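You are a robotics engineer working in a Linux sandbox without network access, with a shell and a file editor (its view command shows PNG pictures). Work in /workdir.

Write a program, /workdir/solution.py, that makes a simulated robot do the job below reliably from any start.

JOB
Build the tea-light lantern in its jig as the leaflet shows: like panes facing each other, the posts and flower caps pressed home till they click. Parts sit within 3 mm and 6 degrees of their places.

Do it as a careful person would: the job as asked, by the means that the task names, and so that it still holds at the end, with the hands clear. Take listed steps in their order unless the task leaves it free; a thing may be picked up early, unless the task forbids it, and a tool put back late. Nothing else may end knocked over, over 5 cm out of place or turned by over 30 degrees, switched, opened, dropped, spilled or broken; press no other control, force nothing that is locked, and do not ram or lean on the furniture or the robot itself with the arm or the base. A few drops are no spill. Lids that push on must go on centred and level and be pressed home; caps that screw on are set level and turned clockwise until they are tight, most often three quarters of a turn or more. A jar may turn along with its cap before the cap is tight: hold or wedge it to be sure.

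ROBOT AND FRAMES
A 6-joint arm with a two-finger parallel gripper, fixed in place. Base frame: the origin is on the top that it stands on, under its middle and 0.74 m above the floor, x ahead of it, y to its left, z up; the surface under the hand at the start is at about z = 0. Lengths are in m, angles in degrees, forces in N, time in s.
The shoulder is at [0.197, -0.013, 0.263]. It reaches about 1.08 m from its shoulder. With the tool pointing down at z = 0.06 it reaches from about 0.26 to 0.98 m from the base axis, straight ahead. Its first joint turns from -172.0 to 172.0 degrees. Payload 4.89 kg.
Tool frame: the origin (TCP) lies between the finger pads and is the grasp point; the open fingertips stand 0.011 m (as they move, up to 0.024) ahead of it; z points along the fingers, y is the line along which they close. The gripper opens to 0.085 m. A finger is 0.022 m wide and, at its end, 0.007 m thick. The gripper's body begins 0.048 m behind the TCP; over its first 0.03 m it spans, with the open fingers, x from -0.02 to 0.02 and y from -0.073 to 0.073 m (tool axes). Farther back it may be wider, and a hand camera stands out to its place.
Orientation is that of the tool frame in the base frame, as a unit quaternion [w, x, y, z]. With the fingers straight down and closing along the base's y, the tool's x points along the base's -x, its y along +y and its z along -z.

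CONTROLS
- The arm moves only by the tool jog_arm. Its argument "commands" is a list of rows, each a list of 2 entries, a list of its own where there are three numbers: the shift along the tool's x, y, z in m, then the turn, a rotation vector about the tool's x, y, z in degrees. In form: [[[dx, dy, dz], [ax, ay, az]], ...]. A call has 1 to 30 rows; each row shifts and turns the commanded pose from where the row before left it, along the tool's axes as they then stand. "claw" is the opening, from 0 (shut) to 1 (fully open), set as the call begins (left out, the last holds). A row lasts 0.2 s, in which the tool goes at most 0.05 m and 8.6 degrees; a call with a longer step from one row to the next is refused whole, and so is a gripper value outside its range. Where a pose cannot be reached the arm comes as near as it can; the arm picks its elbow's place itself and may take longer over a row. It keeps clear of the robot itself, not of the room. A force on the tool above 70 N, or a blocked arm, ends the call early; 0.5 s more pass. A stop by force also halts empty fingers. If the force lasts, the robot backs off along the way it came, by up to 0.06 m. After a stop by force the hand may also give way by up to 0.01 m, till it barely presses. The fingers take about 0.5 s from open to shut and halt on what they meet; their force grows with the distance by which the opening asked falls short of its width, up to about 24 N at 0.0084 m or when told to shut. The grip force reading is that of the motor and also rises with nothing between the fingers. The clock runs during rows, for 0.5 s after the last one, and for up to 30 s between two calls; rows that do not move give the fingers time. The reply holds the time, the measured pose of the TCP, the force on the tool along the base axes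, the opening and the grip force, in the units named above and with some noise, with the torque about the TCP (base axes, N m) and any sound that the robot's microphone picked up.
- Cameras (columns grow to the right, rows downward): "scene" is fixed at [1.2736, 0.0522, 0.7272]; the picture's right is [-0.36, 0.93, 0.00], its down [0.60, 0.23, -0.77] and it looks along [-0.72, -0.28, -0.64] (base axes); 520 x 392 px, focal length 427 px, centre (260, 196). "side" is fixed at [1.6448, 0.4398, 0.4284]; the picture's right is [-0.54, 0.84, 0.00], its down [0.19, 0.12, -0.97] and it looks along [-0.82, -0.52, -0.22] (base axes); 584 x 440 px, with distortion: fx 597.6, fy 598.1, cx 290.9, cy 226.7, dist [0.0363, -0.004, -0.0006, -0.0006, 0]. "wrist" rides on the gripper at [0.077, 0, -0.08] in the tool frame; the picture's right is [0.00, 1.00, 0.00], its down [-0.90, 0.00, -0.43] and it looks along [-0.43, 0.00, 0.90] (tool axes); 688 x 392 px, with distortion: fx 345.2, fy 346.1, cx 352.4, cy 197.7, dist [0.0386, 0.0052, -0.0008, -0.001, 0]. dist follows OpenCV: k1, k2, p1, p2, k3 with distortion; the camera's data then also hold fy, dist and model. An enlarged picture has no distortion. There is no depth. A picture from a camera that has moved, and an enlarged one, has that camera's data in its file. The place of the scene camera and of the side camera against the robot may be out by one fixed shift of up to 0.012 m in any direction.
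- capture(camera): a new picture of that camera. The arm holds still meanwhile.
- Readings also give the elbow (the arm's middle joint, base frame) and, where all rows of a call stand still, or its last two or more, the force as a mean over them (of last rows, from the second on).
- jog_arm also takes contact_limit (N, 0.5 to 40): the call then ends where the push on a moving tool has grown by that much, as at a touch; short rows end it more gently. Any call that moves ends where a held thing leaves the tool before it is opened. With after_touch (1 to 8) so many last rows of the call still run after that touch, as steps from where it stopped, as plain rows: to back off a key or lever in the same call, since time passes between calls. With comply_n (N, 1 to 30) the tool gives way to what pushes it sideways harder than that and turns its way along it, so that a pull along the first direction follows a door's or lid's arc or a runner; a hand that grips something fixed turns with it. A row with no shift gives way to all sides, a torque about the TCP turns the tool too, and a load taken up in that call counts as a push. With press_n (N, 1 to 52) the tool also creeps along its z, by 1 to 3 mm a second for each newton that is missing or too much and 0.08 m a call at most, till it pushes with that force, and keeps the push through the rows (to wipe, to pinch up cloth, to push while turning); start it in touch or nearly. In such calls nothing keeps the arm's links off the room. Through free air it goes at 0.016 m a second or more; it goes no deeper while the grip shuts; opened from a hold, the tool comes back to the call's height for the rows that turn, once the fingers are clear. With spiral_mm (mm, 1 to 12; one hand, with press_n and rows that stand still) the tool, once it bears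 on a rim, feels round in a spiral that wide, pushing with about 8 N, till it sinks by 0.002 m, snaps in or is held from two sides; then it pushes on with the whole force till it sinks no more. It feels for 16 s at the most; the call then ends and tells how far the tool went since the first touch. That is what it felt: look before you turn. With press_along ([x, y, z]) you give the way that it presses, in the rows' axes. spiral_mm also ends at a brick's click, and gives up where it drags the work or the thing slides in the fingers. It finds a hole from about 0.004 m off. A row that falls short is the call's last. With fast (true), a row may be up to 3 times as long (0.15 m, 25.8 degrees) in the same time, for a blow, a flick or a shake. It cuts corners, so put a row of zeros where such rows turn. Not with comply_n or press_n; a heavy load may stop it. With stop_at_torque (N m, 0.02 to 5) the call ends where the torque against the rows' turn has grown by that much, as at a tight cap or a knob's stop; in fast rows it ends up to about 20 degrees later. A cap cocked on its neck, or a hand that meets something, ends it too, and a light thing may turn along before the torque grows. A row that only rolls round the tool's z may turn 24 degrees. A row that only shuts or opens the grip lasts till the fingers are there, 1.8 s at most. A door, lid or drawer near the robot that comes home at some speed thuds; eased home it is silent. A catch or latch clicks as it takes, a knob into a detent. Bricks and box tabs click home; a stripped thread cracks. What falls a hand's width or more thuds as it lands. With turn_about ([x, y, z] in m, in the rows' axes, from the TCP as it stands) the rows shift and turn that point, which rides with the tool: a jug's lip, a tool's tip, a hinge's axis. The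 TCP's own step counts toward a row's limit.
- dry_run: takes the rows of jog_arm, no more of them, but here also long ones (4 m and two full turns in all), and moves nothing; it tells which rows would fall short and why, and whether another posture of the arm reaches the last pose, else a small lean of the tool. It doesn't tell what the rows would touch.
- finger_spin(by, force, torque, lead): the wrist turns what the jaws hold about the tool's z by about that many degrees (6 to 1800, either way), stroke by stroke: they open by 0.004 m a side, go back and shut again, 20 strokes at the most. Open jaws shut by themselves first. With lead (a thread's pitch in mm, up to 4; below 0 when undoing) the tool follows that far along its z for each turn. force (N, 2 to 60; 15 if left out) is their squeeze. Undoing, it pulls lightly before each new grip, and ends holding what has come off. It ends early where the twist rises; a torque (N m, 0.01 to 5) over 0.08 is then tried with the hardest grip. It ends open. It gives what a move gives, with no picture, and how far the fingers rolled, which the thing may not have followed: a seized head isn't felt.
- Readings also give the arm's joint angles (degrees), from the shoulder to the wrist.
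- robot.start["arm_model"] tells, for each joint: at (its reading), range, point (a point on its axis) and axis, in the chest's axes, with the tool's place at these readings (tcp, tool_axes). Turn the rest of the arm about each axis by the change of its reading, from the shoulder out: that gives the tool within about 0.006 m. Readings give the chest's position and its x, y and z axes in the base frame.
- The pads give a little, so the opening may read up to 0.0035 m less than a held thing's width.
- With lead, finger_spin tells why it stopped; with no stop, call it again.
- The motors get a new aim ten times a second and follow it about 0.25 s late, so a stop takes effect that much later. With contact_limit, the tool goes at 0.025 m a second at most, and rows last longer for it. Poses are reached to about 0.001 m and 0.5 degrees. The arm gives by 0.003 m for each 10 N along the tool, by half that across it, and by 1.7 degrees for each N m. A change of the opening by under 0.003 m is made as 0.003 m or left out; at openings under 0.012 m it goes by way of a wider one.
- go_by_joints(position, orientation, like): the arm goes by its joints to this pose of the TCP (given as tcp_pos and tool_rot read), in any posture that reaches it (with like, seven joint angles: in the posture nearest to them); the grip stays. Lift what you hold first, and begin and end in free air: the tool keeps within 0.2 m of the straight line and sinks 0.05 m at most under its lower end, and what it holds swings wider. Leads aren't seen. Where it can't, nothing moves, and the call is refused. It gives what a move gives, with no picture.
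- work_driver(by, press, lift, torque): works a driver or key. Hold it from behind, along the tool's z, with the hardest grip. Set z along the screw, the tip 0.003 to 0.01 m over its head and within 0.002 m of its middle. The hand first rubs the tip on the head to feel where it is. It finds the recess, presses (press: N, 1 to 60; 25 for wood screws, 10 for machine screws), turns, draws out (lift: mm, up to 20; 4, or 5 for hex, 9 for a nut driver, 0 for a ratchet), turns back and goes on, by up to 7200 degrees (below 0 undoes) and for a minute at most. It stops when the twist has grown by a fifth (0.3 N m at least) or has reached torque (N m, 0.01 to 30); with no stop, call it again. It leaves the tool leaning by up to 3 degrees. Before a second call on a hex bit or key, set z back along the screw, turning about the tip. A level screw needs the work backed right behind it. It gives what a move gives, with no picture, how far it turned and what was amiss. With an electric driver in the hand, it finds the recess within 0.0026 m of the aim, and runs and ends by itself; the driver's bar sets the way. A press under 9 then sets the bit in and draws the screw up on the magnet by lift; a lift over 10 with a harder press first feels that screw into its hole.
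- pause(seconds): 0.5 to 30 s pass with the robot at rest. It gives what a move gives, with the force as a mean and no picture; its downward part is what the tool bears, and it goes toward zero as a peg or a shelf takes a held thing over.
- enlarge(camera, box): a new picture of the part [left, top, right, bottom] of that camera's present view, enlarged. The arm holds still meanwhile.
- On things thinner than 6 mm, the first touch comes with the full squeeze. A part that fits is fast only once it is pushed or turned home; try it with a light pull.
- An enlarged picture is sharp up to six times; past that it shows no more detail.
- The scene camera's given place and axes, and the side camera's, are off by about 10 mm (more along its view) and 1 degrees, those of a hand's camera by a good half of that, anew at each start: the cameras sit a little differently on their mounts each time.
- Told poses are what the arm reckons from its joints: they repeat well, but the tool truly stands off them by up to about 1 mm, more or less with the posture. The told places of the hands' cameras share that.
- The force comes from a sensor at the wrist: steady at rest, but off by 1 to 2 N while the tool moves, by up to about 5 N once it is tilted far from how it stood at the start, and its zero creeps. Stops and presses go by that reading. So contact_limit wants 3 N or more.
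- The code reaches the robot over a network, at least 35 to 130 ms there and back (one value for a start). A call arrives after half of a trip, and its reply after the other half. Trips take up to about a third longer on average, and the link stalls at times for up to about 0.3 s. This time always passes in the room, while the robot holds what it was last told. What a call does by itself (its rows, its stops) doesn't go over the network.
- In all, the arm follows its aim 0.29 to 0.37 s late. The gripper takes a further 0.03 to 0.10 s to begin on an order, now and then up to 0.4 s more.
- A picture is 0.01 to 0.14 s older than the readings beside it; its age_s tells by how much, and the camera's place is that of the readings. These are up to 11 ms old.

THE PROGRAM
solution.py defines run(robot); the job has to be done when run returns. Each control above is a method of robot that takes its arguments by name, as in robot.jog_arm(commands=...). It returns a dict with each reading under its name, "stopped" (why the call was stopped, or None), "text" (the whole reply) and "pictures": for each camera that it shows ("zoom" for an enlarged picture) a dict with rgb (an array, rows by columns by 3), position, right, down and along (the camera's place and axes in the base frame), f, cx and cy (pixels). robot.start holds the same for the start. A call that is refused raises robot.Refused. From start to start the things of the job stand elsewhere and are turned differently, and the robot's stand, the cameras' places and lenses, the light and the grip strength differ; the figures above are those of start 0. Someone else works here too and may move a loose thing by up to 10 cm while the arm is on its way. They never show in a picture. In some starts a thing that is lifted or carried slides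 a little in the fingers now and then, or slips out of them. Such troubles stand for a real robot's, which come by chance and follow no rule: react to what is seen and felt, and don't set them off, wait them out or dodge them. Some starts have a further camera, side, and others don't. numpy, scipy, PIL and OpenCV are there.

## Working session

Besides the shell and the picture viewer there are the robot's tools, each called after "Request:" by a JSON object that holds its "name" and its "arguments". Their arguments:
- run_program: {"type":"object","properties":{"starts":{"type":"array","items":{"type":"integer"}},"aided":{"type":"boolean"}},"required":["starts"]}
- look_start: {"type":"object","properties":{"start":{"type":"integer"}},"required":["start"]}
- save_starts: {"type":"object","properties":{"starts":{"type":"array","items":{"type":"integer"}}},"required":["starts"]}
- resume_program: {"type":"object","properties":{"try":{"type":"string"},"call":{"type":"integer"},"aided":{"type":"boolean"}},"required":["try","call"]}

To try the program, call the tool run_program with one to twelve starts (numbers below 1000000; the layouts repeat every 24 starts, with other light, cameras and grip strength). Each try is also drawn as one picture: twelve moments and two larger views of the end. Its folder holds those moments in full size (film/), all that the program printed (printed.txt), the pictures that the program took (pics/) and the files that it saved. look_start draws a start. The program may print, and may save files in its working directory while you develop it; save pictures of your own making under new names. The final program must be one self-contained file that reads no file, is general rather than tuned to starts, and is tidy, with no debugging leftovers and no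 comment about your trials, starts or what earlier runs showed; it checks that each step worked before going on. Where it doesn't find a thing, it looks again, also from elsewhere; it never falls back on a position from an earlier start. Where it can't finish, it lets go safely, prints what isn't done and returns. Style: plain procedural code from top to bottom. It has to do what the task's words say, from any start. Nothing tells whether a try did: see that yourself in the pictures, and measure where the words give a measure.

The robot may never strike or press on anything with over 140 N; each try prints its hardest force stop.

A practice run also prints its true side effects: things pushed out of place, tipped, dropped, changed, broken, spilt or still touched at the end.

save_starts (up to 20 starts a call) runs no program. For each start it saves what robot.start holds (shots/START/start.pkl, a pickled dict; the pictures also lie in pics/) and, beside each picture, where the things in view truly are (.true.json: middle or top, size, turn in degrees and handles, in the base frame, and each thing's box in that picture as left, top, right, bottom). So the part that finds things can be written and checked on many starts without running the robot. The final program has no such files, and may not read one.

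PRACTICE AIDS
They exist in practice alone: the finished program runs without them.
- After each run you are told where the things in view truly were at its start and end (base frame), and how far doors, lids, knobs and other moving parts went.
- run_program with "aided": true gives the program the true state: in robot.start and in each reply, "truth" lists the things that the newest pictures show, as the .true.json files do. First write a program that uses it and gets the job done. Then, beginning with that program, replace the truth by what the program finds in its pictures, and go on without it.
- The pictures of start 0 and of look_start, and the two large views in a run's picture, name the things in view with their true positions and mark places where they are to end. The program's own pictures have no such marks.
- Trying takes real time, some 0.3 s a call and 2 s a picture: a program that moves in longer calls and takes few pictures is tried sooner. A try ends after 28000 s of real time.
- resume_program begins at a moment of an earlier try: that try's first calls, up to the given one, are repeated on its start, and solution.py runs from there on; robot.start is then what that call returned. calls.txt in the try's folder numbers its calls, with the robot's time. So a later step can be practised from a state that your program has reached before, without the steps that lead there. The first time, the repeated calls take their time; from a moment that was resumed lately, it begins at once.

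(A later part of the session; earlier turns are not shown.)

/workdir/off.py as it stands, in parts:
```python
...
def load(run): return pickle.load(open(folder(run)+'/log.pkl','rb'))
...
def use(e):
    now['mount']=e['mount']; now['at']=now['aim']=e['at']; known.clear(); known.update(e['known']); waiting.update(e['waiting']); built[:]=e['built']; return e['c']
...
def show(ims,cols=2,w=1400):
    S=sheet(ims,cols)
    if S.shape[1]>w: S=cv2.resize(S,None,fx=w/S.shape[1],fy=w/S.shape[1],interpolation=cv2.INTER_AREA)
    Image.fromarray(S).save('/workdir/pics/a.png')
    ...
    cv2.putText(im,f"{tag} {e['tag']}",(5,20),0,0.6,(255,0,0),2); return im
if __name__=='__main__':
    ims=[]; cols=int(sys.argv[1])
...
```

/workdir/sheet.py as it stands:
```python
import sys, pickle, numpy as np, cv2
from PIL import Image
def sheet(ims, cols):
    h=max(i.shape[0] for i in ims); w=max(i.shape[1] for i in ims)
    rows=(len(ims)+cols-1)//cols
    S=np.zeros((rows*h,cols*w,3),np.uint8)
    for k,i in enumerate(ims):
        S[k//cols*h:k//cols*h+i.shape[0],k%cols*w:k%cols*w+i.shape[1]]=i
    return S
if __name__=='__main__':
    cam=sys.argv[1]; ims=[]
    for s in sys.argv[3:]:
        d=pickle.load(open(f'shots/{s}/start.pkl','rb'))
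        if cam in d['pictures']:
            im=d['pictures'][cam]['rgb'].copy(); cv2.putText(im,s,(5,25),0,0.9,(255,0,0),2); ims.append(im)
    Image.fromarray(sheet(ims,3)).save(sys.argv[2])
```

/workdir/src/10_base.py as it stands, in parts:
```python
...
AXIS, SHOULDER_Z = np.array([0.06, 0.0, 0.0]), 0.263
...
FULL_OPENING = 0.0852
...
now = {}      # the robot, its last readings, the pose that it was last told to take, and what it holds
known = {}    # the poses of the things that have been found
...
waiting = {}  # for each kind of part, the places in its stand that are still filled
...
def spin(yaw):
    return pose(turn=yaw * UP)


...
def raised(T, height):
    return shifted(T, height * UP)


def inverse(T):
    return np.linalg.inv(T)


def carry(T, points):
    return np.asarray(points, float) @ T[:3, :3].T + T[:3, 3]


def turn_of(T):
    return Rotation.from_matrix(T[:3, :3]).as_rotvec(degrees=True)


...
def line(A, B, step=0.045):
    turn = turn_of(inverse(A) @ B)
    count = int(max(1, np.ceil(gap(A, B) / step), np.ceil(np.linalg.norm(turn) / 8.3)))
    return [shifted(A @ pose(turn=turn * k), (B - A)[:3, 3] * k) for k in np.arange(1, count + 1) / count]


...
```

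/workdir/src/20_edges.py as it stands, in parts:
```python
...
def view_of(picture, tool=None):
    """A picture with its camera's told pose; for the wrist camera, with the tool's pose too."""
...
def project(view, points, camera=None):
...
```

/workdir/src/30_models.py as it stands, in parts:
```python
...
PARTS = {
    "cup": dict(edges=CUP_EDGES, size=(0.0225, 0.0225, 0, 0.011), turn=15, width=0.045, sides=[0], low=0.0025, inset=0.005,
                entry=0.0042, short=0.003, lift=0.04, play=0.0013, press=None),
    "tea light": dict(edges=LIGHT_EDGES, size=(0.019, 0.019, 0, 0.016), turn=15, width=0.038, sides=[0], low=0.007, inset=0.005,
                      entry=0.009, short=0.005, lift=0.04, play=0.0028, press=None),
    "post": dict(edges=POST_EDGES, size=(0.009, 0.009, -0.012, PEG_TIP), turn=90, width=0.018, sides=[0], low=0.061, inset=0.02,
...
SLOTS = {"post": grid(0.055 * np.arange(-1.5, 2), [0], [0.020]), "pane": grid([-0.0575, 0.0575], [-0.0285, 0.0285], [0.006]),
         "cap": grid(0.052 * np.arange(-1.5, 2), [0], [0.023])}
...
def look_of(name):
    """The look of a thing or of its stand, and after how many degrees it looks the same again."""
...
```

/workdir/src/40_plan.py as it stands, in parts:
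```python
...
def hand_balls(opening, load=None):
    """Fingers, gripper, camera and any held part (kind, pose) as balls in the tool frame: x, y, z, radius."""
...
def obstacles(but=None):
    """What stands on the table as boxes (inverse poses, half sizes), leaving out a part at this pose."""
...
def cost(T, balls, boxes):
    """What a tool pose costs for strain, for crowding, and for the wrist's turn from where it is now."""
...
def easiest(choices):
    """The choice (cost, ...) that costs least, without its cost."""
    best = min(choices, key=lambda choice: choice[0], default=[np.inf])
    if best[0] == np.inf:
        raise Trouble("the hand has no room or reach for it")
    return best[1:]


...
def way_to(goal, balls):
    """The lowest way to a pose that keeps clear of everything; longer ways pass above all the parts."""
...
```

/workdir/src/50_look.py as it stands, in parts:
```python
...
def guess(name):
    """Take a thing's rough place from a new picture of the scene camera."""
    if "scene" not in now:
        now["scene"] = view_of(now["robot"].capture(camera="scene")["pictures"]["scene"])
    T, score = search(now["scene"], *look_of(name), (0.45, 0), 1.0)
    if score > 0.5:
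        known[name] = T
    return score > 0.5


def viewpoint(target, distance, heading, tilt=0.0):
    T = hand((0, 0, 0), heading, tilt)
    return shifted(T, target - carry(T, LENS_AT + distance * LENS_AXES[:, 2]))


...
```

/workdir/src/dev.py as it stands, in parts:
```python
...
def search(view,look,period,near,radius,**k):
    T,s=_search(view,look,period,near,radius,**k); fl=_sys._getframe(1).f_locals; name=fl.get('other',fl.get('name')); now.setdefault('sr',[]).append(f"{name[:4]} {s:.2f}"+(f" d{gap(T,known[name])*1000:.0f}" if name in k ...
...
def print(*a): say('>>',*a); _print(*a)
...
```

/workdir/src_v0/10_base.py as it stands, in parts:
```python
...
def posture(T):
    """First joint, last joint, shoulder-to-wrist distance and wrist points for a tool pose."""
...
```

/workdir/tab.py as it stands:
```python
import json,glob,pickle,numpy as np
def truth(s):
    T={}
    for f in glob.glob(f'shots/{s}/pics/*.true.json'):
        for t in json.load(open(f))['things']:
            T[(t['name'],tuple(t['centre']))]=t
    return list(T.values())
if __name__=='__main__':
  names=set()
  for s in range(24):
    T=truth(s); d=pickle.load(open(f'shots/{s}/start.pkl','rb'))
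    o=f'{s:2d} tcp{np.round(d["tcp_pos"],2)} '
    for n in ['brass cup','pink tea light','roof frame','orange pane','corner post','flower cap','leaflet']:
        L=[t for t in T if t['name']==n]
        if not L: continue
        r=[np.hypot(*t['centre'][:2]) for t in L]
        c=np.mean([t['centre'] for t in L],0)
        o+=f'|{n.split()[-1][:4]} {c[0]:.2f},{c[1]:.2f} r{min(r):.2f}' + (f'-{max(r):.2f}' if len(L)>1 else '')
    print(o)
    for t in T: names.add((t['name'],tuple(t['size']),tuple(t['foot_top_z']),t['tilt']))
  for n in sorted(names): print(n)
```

View /workdir/pics/a.png

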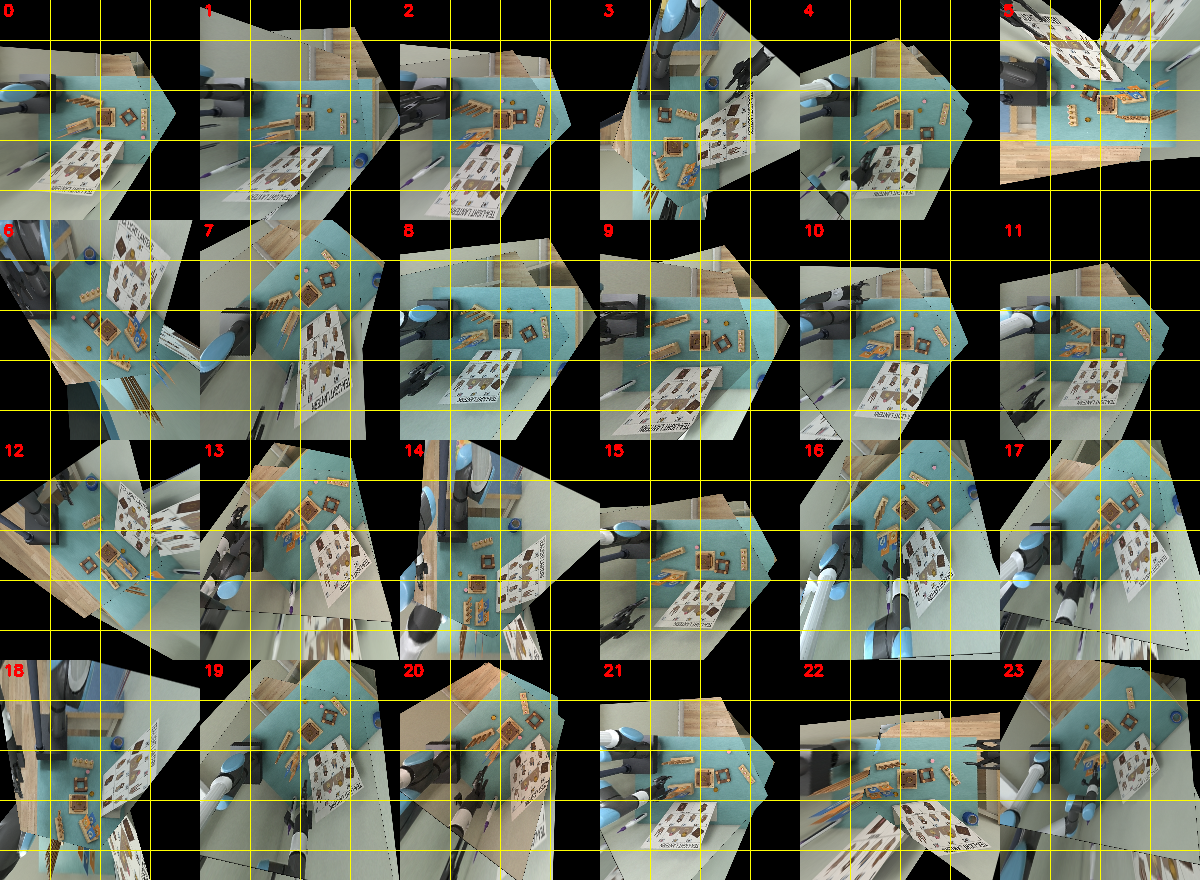

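```bash
cd /workdir && cat shots/5/pics/000_scene.true.json | head -c 700; echo; cat > lay.py <<'E'
from off import *
import tab
def layout(s):
    d=pickle.load(open(f'shots/{s}/start.pkl','rb')); T=tab.truth(s)
    v=view_of(d['pictures']['scene']); waiting.update({kind: SLOTS.get(kind, np.zeros((1, 3))) for kind in PARTS})
    F,_=search(v,*look_of('foot'),(.45,0),1.0); L,_=search(v,*look_of('leaflet'),(.45,0),1.0)
    lf=[t for t in T if t['name']=='leaflet'][0]
    F=max((F@spin(a) for a in range(0,360,90)),key=lambda G:carry(inverse(G),lf['centre'])[1])
    return d,T,F,L
if __name__=='__main__':
  ims=[]
  for s in range(24):
    d,T,F,L=layout(s)
    print(s,'foot',F[:2,3].round(2),round(turn_of(F)[2]),'leaf in foot',(inverse(F)@L)[:2,3].round(3),round(turn_of(inverse(F)@L)[2]),'base in foot',carry(inverse(F),AXIS)[:2].round(2),'elbow',carry(inverse(F),d['elbow']).round(2))
    if s not in (0,1,3,5,8,12,13,22,16): continue
    xs=np.linspace(-1,1,500); ys=np.linspace(0.7,-0.6,325)
    P=np.stack(np.meshgrid(xs,ys),-1); P=carry(F,np.concatenate([P,0*P[...,:1]],-1))
    im=None
    for c in ('scene','side'):
        if c in d['pictures']:
            v=view_of(d['pictures'][c]); px=project(v,P).astype(np.float32); i2=cv2.remap(v['rgb'],px,None,cv2.INTER_LINEAR); i2[carry(inverse(v['told']),P)[...,2]<0.05]=0
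            if im is None: im=i2
            else: m=im.sum(2)==0; im[m]=i2[m]
    im=np.ascontiguousarray(im)
    for x in (-.8,-.7,0,.7,.8): cv2.line(im,(int((x+1)*250),0),(int((x+1)*250),400),(255,255,0),1)
    for y in (-.4,0,0.4,.5): cv2.line(im,(0,int((.7-y)*250)),(500,int((.7-y)*250)),(255,255,0),1)
    cv2.putText(im,str(s),(3,15),0,0.5,(255,0,0),2)
    ims.append(im)
  show(ims,3,1500)
E
python3 lay.py
```

```text
{"time_s": 0.0, "things": [{"name": "brass cup", "centre": [0.412, -0.315, 0.006], "size": [0.045, 0.045, 0.011], "yaw": -73.0, "tilt": 0, "foot_top_z": [0.0, 0.011], "box": [211, 161, 230, 175]}, {"name": "pink tea light", "centre": [0.283, 0.003, 0.008], "size": [0.038, 0.038, 0.016], "yaw": -91.0, "tilt": 0, "foot_top_z": [0.0, 0.016], "box": [321, 121, 335, 132]}, {"name": "orange pane", "centre": [0.815, -0.124, 0.054], "size": [0.085, 0.003, 0.096], "yaw": 9.0, "tilt": 2, "foot_top_z": [0.006, 0.102], "box": [351, 218, 387, 283]}, {"name": "blue pane", "centre": [0.928, -0.106, 0.054], "size": [0.085, 0.003, 0.096], "yaw": 9.0, "tilt": 2, "foot_top_z": [0.006, 0.102], "box": [388, 261,Traceback (most recent call last):
  File "/workdir/lay.py", line 13, in <module>
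    d,T,F,L=layout(s)
            ~~~~~~^^^
  File "/workdir/lay.py", line 7, in layout
    lf=[t for t in T if t['name']=='leaflet'][0]
       ~~~~~~~~~~~~~~~~~~~~~~~~~~~~~~~~~~~~~~^^^
IndexError: list index out of range
```

View /workdir/pics/a.png

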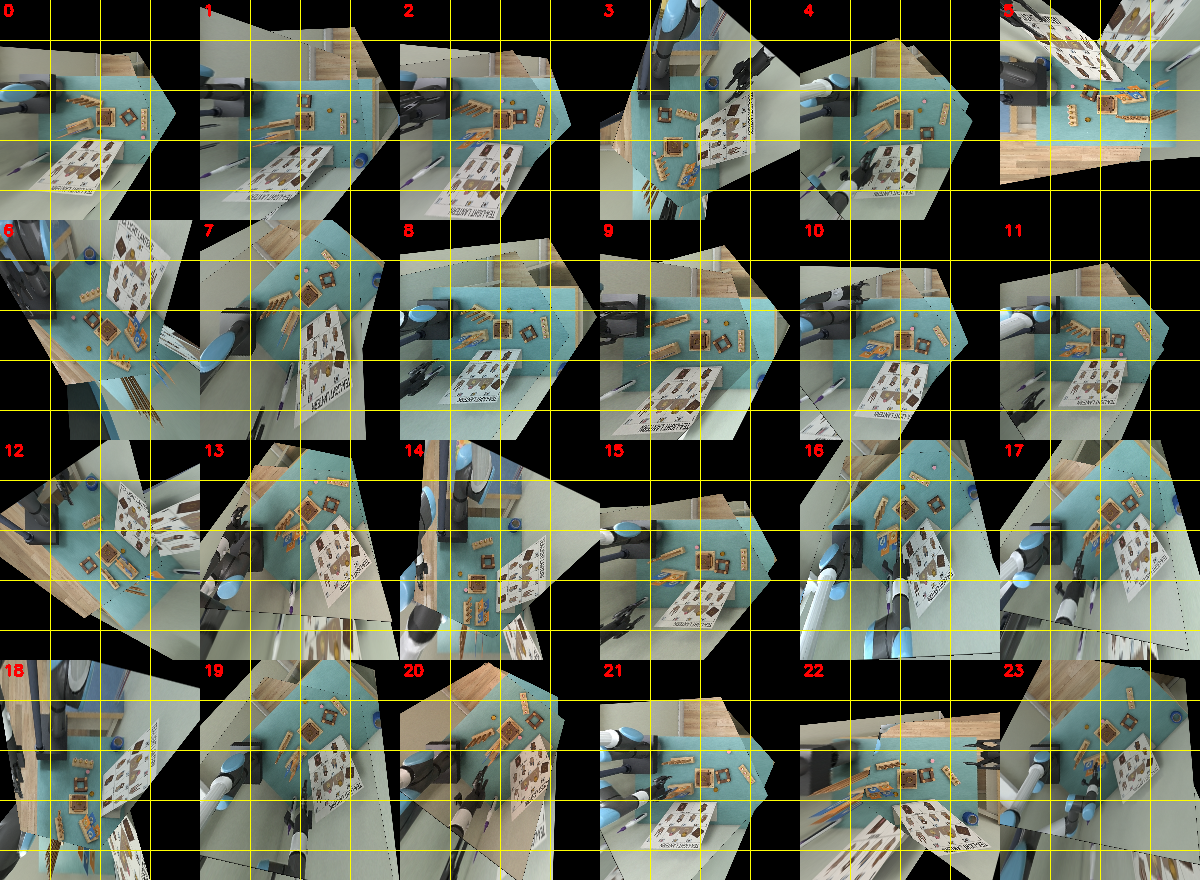

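```bash
cd /workdir && sed -i "/lf=\[t for t/d; s/lf\['centre'\]/L[:3,3]/" lay.py && python3 lay.py
```

```text
0 foot [ 0.56 -0.27] -179 leaf in foot [0.036 0.223] -3 base in foot [ 0.5  -0.28] elbow [ 0.48 -0.34  0.68]
1 foot [ 0.56 -0.31] 180 leaf in foot [-0.071  0.248] 1 base in foot [ 0.5  -0.31] elbow [ 0.45 -0.28  0.68]
2 foot [ 0.54 -0.29] -180 leaf in foot [0.008 0.25 ] -7 base in foot [ 0.47 -0.3 ] elbow [ 0.57 -0.34  0.67]
3 foot [ 0.23 -0.58] -90 leaf in foot [-0.018  0.24 ] -2 base in foot [-0.58 -0.17] elbow [-0.49 -0.11  0.68]
4 foot [ 0.54 -0.29] 179 leaf in foot [0.021 0.258] 1 base in foot [ 0.48 -0.28] elbow [ 0.43 -0.23  0.68]
5 foot [ 0.58 -0.15] 0 leaf in foot [-0.074  0.249] -5 base in foot [-0.52  0.15] elbow [-0.45  0.15  0.68]
6 foot [ 0.57 -0.22] -44 leaf in foot [-0.369  0.411] -54 base in foot [-0.53 -0.2 ] elbow [-0.56 -0.15  0.68]
7 foot [0.59 0.17] -136 leaf in foot [0.094 0.233] -7 base in foot [ 0.5  -0.25] elbow [ 0.51 -0.32  0.68]
8 foot [ 0.53 -0.19] 179 leaf in foot [0.02  0.216] 1 base in foot [ 0.48 -0.18] elbow [ 0.53 -0.27  0.68]
9 foot [ 0.51 -0.3 ] 179 leaf in foot [-0.004  0.271] 1 base in foot [ 0.46 -0.3 ] elbow [ 0.42 -0.29  0.69]
10 foot [ 0.54 -0.3 ] 179 leaf in foot [-0.029  0.222] -4 base in foot [ 0.49 -0.29] elbow [ 0.52 -0.29  0.69]
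11 foot [ 0.51 -0.27] 179 leaf in foot [-0.06   0.214] 3 base in foot [ 0.45 -0.26] elbow [ 0.44 -0.11  0.66]
12 foot [ 0.58 -0.25] -45 leaf in foot [0.079 0.231] 4 base in foot [-0.54 -0.2 ] elbow [-0.64 -0.21  0.68]
13 foot [0.58 0.21] -134 leaf in foot [0.039 0.264] 0 base in foot [ 0.51 -0.23] elbow [ 0.53 -0.24  0.69]
14 foot [ 0.27 -0.55] -91 leaf in foot [0.074 0.201] 0 base in foot [-0.54 -0.22] elbow [-0.28 -0.36  0.56]
15 foot [ 0.56 -0.31] -180 leaf in foot [-0.084  0.196] -3 base in foot [ 0.5  -0.31] elbow [ 0.45 -0.23  0.68]
16 foot [0.55 0.22] -137 leaf in foot [0.105 0.243] 7 base in foot [ 0.51 -0.18] elbow [ 0.43 -0.17  0.68]
17 foot [0.6  0.19] -135 leaf in foot [0.016 0.246] 5 base in foot [ 0.52 -0.25] elbow [ 0.59 -0.33  0.67]
18 foot [ 0.28 -0.55] -91 leaf in foot [-0.098  0.243] -4 base in foot [-0.54 -0.23] elbow [-0.28 -0.34  0.58]
19 foot [0.6  0.19] -136 leaf in foot [0.01  0.219] -5 base in foot [ 0.52 -0.23] elbow [ 0.48 -0.19  0.68]
20 foot [0.6 0.2] 136 leaf in foot [-0.369  0.371] 135 base in foot [0.25 0.52] elbow [0.25 0.51 0.69]
21 foot [ 0.55 -0.28] -178 leaf in foot [0.098 0.238] -3 base in foot [ 0.48 -0.3 ] elbow [ 0.48 -0.31  0.69]
22 foot [ 0.57 -0.29] -179 leaf in foot [-0.052  0.237] 9 base in foot [ 0.5 -0.3] elbow [ 0.44 -0.29  0.68]
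23 foot [0.57 0.18] -135 leaf in foot [-0.047  0.252] -2 base in foot [ 0.49 -0.23] elbow [ 0.48 -0.23  0.69]
```

View /workdir/pics/a.png

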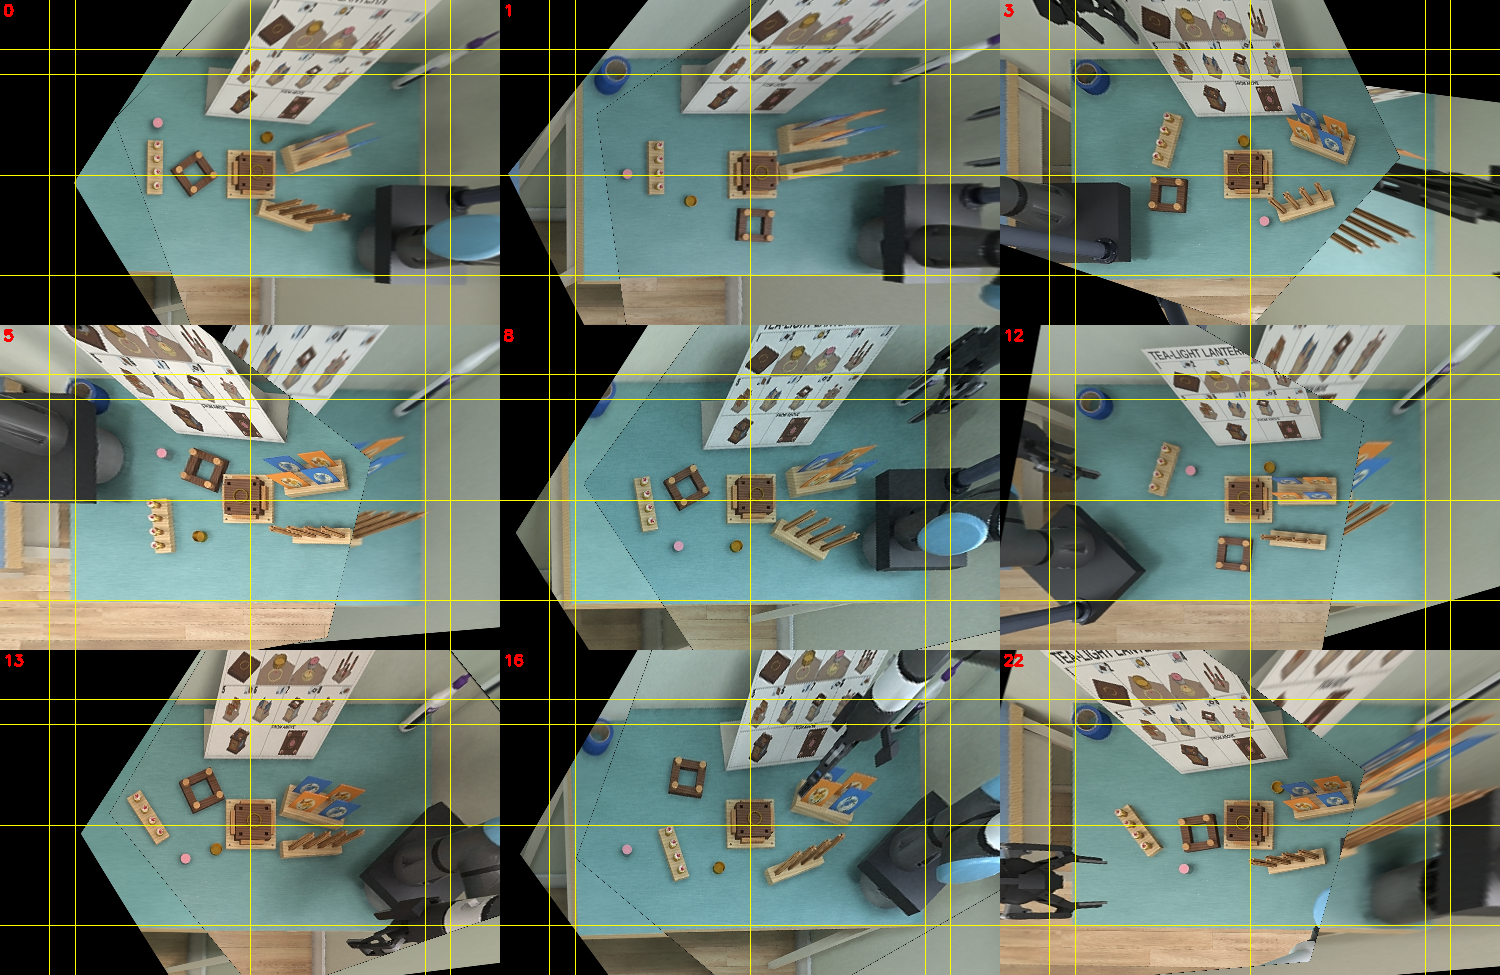

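```bash
cd /workdir && python3 - <<'E'
from lay import *
ims=[]
def rect(d,F,P,cams):
    im=None
    for c in cams:
        if c in d['pictures']:
            v=view_of(d['pictures'][c]); Q=carry(F,P); px=project(v,Q).astype(np.float32); i2=cv2.remap(v['rgb'],px,None,cv2.INTER_LINEAR); i2[carry(inverse(v['told']),Q)[...,2]<0.05]=0
            if im is None: im=i2
            else: m=im.sum(2)==0; im[m]=i2[m]
    return np.ascontiguousarray(im)
for s in (1,9,5):
    d,T,F,L=layout(s)
    xs=np.linspace(0,1.2,480); ys=np.linspace(-.3,-1.3,300)
    P=np.stack(np.meshgrid(xs,ys),-1); P=np.concatenate([P,0*P[...,:1]-.74],-1)
    im=rect(d,F,P,('side','scene'))
    for x in (.7,.8,.9): cv2.line(im,(int(x*400),0),(int(x*400),400),(255,255,0),1)
    ims.append(im)
for s in (1,9,5):
    d,T,F,L=layout(s)
    ys=np.linspace(0.6,-1,480); zs=np.linspace(.9,-.1,300)
    P=np.stack(np.meshgrid(ys,zs),-1); P=np.concatenate([0*P[...,:1]+.75,P],-1)
    im=rect(d,F,P,('side','scene'))
    for y in (.5,0,-.5): cv2.line(im,(int((.6-y)*300),0),(int((.6-y)*300),400),(255,255,0),1)
    for z in (0,.5): cv2.line(im,(0,int((.9-z)*300)),(480,int((.9-z)*300)),(255,255,0),1)
    ims.append(im)
show(ims,3,1500)
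E
```

```text
(no output)
```

View /workdir/pics/a.png

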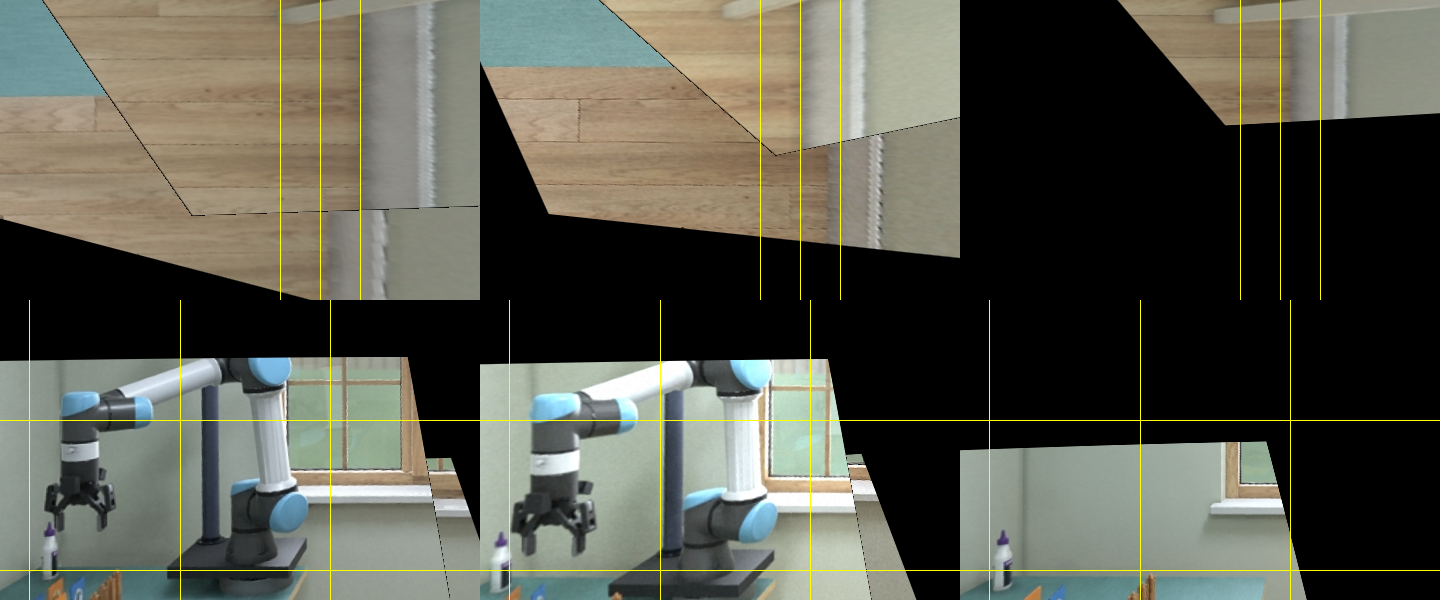

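```bash
cd /workdir && python3 - <<'E'
from off import *
np.set_printoptions(suppress=True,precision=3)
def chosen(target,distance):
    balls, boxes = hand_balls(FULL_OPENING), obstacles()
    poses = [(viewpoint(target, distance, heading, tilt), tilt) for heading in range(0, 360, 20) for tilt in (-20, -10, 0, 15, 30)]
    return easiest((cost(T, balls, boxes) + abs(tilt + 10) / 40, T) for T, tilt in poses)[0]
L=load('16s5'); e=L[17]; use(e); now['load']=None; now['aim']=raised(e['at'],0)
G=chosen(carry(known['tea light'],(0,0,.03)),.38)
for T in way_to(G,hand_balls(.085)):
    p=posture(T); print(T[:3,3],np.round(p[:3],2),p[3][-1][:3],carry(inverse(known['foot']),p[3][-1][:3]))
print()
L=load('16s0'); e=L[10]; use(e); now['load']=None
print({k:v[:2,3] for k,v in known.items()})
G=chosen(carry(known['pane'],(0,0,.03)),.38)
for T in way_to(G,hand_balls(.085)):
    p=posture(T); print(T[:3,3],T[:3,2],np.round(p[:3],2),p[3][-1][:3],p[3][1][:3])
d=pickle.load(open('shots/0/start.pkl','rb')); print(d['arm_model'])
E
tail -5 runs/016_start0/calls.txt; cat runs/016_start0/printed.txt
```

```text
[ 0.6   -0.165  0.118] [-30.75 119.12   0.46] [0.284 0.022 0.647] [-0.315  0.188  0.647]
[ 0.6   -0.165  0.15 ] [-30.75 119.12   0.47] [0.266 0.034 0.657] [-0.334  0.199  0.657]
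[ 0.6   -0.165  0.181] [-30.75 119.12   0.48] [0.248 0.044 0.665] [-0.351  0.209  0.665]
[ 0.576 -0.137  0.193] [-29.88 121.     0.45] [0.217 0.064 0.675] [-0.383  0.23   0.675]
[ 0.551 -0.112  0.206] [-29.15 122.76   0.42] [0.183 0.085 0.683] [-0.416  0.25   0.683]
[ 0.525 -0.089  0.218] [-28.59 124.36   0.39] [0.147 0.105 0.687] [-0.453  0.271  0.687]
[ 0.498 -0.067  0.231] [-28.24 125.76   0.37] [0.108 0.126 0.688] [-0.491  0.292  0.688]
[ 0.469 -0.048  0.243] [-28.15 126.9    0.35] [0.067 0.148 0.683] [-0.532  0.314  0.683]
[ 0.441 -0.031  0.255] [-28.4  127.7    0.33] [0.025 0.171 0.673] [-0.575  0.337  0.673]
[ 0.411 -0.015  0.268] [-29.13 128.04   0.31] [-0.018  0.197  0.655] [-0.617  0.363  0.655]
[ 0.381 -0.003  0.28 ] [-30.53 127.72   0.29] [-0.058  0.225  0.629] [-0.658  0.391  0.629]
[0.35  0.008 0.293] [-32.92 126.41   0.28] [-0.092  0.258  0.593] [-0.692  0.424  0.593]
[0.319 0.017 0.305] [-36.93 123.48   0.28] [-0.113  0.297  0.546] [-0.712  0.463  0.546]

{'leaflet': array([ 0.521, -0.507]), 'cup': array([ 0.488, -0.434]), 'tea light': array([ 0.93 , -0.476]), 'post': array([ 0.417, -0.124]), 'pane': array([-0.276, -0.037]), 'roof frame': array([ 0.792, -0.27 ]), 'cap': array([ 0.948, -0.291]), 'foot': array([ 0.55 , -0.285])}
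[ 0.397 -0.122  0.306] [-0.01   0.178 -0.984] [-46.69  39.24   0.39] [0.074 0.18  0.67 ] [ 0.332 -0.093  0.557]
[ 0.381 -0.157  0.306] [ 0.01   0.177 -0.984] [-52.95  39.38   0.39] [0.093 0.179 0.67 ] [ 0.319 -0.121  0.557]
[ 0.361 -0.19   0.306] [ 0.03   0.175 -0.984] [-59.22  39.51   0.39] [0.111 0.176 0.669] [ 0.303 -0.147  0.557]
[ 0.338 -0.22   0.306] [ 0.049  0.17  -0.984] [-65.49  39.65   0.39] [0.129 0.171 0.669] [ 0.285 -0.171  0.557]
[ 0.312 -0.247  0.305] [ 0.067  0.164 -0.984] [-71.75  39.78   0.38] [0.147 0.164 0.668] [ 0.265 -0.193  0.557]
[ 0.283 -0.272  0.305] [ 0.085  0.155 -0.984] [-78.02  39.91   0.38] [0.164 0.156 0.667] [ 0.242 -0.212  0.557]
[ 0.252 -0.293  0.305] [ 0.102  0.145 -0.984] [-84.29  40.04   0.38] [0.18  0.145 0.667] [ 0.218 -0.229  0.557]
[ 0.219 -0.31   0.305] [ 0.117  0.132 -0.984] [-90.57  40.17   0.38] [0.195 0.133 0.666] [ 0.192 -0.243  0.557]
[ 0.184 -0.324  0.305] [ 0.131  0.118 -0.984] [-96.84  40.3    0.38] [0.209 0.119 0.666] [ 0.164 -0.255  0.557]
[ 0.149 -0.334  0.305] [ 0.143  0.103 -0.984] [-103.11   40.43    0.38] [0.222 0.104 0.665] [ 0.136 -0.263  0.557]
[ 0.112 -0.34   0.305] [ 0.154  0.086 -0.984] [-109.39   40.56    0.38] [0.233 0.088 0.664] [ 0.108 -0.268  0.557]
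[ 0.075 -0.343  0.305] [ 0.162  0.069 -0.984] [-115.66   40.68    0.38] [0.242 0.07  0.664] [ 0.079 -0.27   0.557]
[ 0.039 -0.341  0.305] [ 0.168  0.05  -0.984] [-121.94   40.81    0.38] [0.25  0.051 0.663] [ 0.05  -0.269  0.557]
[ 0.002 -0.335  0.305] [ 0.173  0.031 -0.984] [-128.22   40.93    0.37] [0.256 0.032 0.662] [ 0.022 -0.265  0.557]
[-0.033 -0.326  0.305] [ 0.175  0.012 -0.984] [-134.5    41.05    0.37] [0.259 0.012 0.661] [-0.006 -0.258  0.557]
[-0.066 -0.313  0.305] [ 0.175 -0.008 -0.985] [-140.78   41.17    0.37] [ 0.261 -0.009  0.661] [-0.032 -0.248  0.557]
[-0.099 -0.296  0.305] [ 0.173 -0.027 -0.985] [-147.06   41.29    0.37] [ 0.26 -0.03  0.66] [-0.057 -0.236  0.557]
[-0.128 -0.276  0.305] [ 0.169 -0.046 -0.985] [-153.34   41.41    0.37] [ 0.257 -0.051  0.659] [-0.081 -0.221  0.557]
[-0.156 -0.253  0.305] [ 0.162 -0.065 -0.985] [-159.63   41.53    0.37] [ 0.252 -0.071  0.659] [-0.102 -0.203  0.557]
[-0.181 -0.228  0.305] [ 0.154 -0.082 -0.985] [-165.91   41.64    0.37] [ 0.245 -0.092  0.658] [-0.122 -0.184  0.556]
[-0.203 -0.2    0.305] [ 0.144 -0.099 -0.985] [-172.2    41.76    0.37] [ 0.236 -0.111  0.657] [-0.139 -0.163  0.556]
[-0.221 -0.17   0.305] [ 0.132 -0.114 -0.985] [-178.48   41.87    0.37] [ 0.225 -0.13   0.656] [-0.154 -0.14   0.556]
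[-0.237 -0.138  0.305] [ 0.118 -0.128 -0.985] [-184.77   41.99    0.36] [ 0.212 -0.147  0.655] [-0.166 -0.116  0.556]
[-0.248 -0.105  0.305] [ 0.103 -0.14  -0.985] [-191.06   42.1     0.36] [ 0.196 -0.163  0.655] [-0.176 -0.09   0.556]
[-0.256 -0.071  0.305] [ 0.087 -0.15  -0.985] [-197.36   42.21    0.36] [ 0.18  -0.178  0.654] [-0.183 -0.065  0.556]
{'at': [-95.47, -9.49, 0.0, 119.21, 109.73, 89.99, -95.48], 'range': [[-170.0, 170.0], [-95.0, 112.0], [0.0, 0.0], [2.0, 164.0], [-66.0, 273.0], [-170.0, 170.0], [-175.0, 175.0]], 'point': [[0.06, 0.0, 0.0], [0.1974, -0.0132, 0.0], [0.1974, -0.0132, 0.0], [0.0737, 0.0691, 0.4192], [0.0384, -0.2982, 0.287], [0.1649, -0.3104, 0.287], [0.1553, -0.4099, 0.187]], 'axis': [[0.0, 0.0, 1.0], [0.9954, -0.0954, 0.0], [0.0, 0.0, 0.0], [0.9954, -0.0954, 0.0], [-0.9954, 0.0954, 0.0], [0.0954, 0.9954, -0.0002], [0.0001, -0.0002, -1.0]], 'slides': [False, False, False, False, False, False, False], 'tcp': [0.1554, -0.41, 0.0449], 'tool_axes': [[-1.0, -0.0001, -0.0001], [-0.0001, 1.0, -0.0002], [0.0001, -0.0002, -1.0]]}
23 43.0 s jog_arm
24 43.1 s capture
25 46.3 s jog_arm
26 47.4 s jog_arm
27 48.4 s jog_arm
Stopped: the arm did not get where it was sent.
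```

```bash
cd /workdir && python3 - <<'E'
from off import *
ims=[]
for r,idx in (('16s1',(43,45,47)),('16s3',(45,47,49))):
    L=load(r)
    for i in idx:
        v=use(L[i]); im=v['rgb']; h,w=im.shape[:2]
        print(r,i,im.shape,v['f'])
        c=im[:,int(v['cx'])-45:int(v['cx'])+45] if v['f']<400 else im[:,w//2-45:w//2+45]
        ims.append(cv2.resize(c,None,fx=2.4,fy=2.4,interpolation=cv2.INTER_CUBIC))
show(ims,6,1500)
E
```

```text
16s1 43 (389, 688, 3) 393.9
16s1 45 (389, 688, 3) 400.6
16s1 47 (389, 688, 3) 405.4
16s3 45 (389, 688, 3) 386.3
16s3 47 (392, 688, 3) 345.2
16s3 49 (392, 688, 3) 345.2
```

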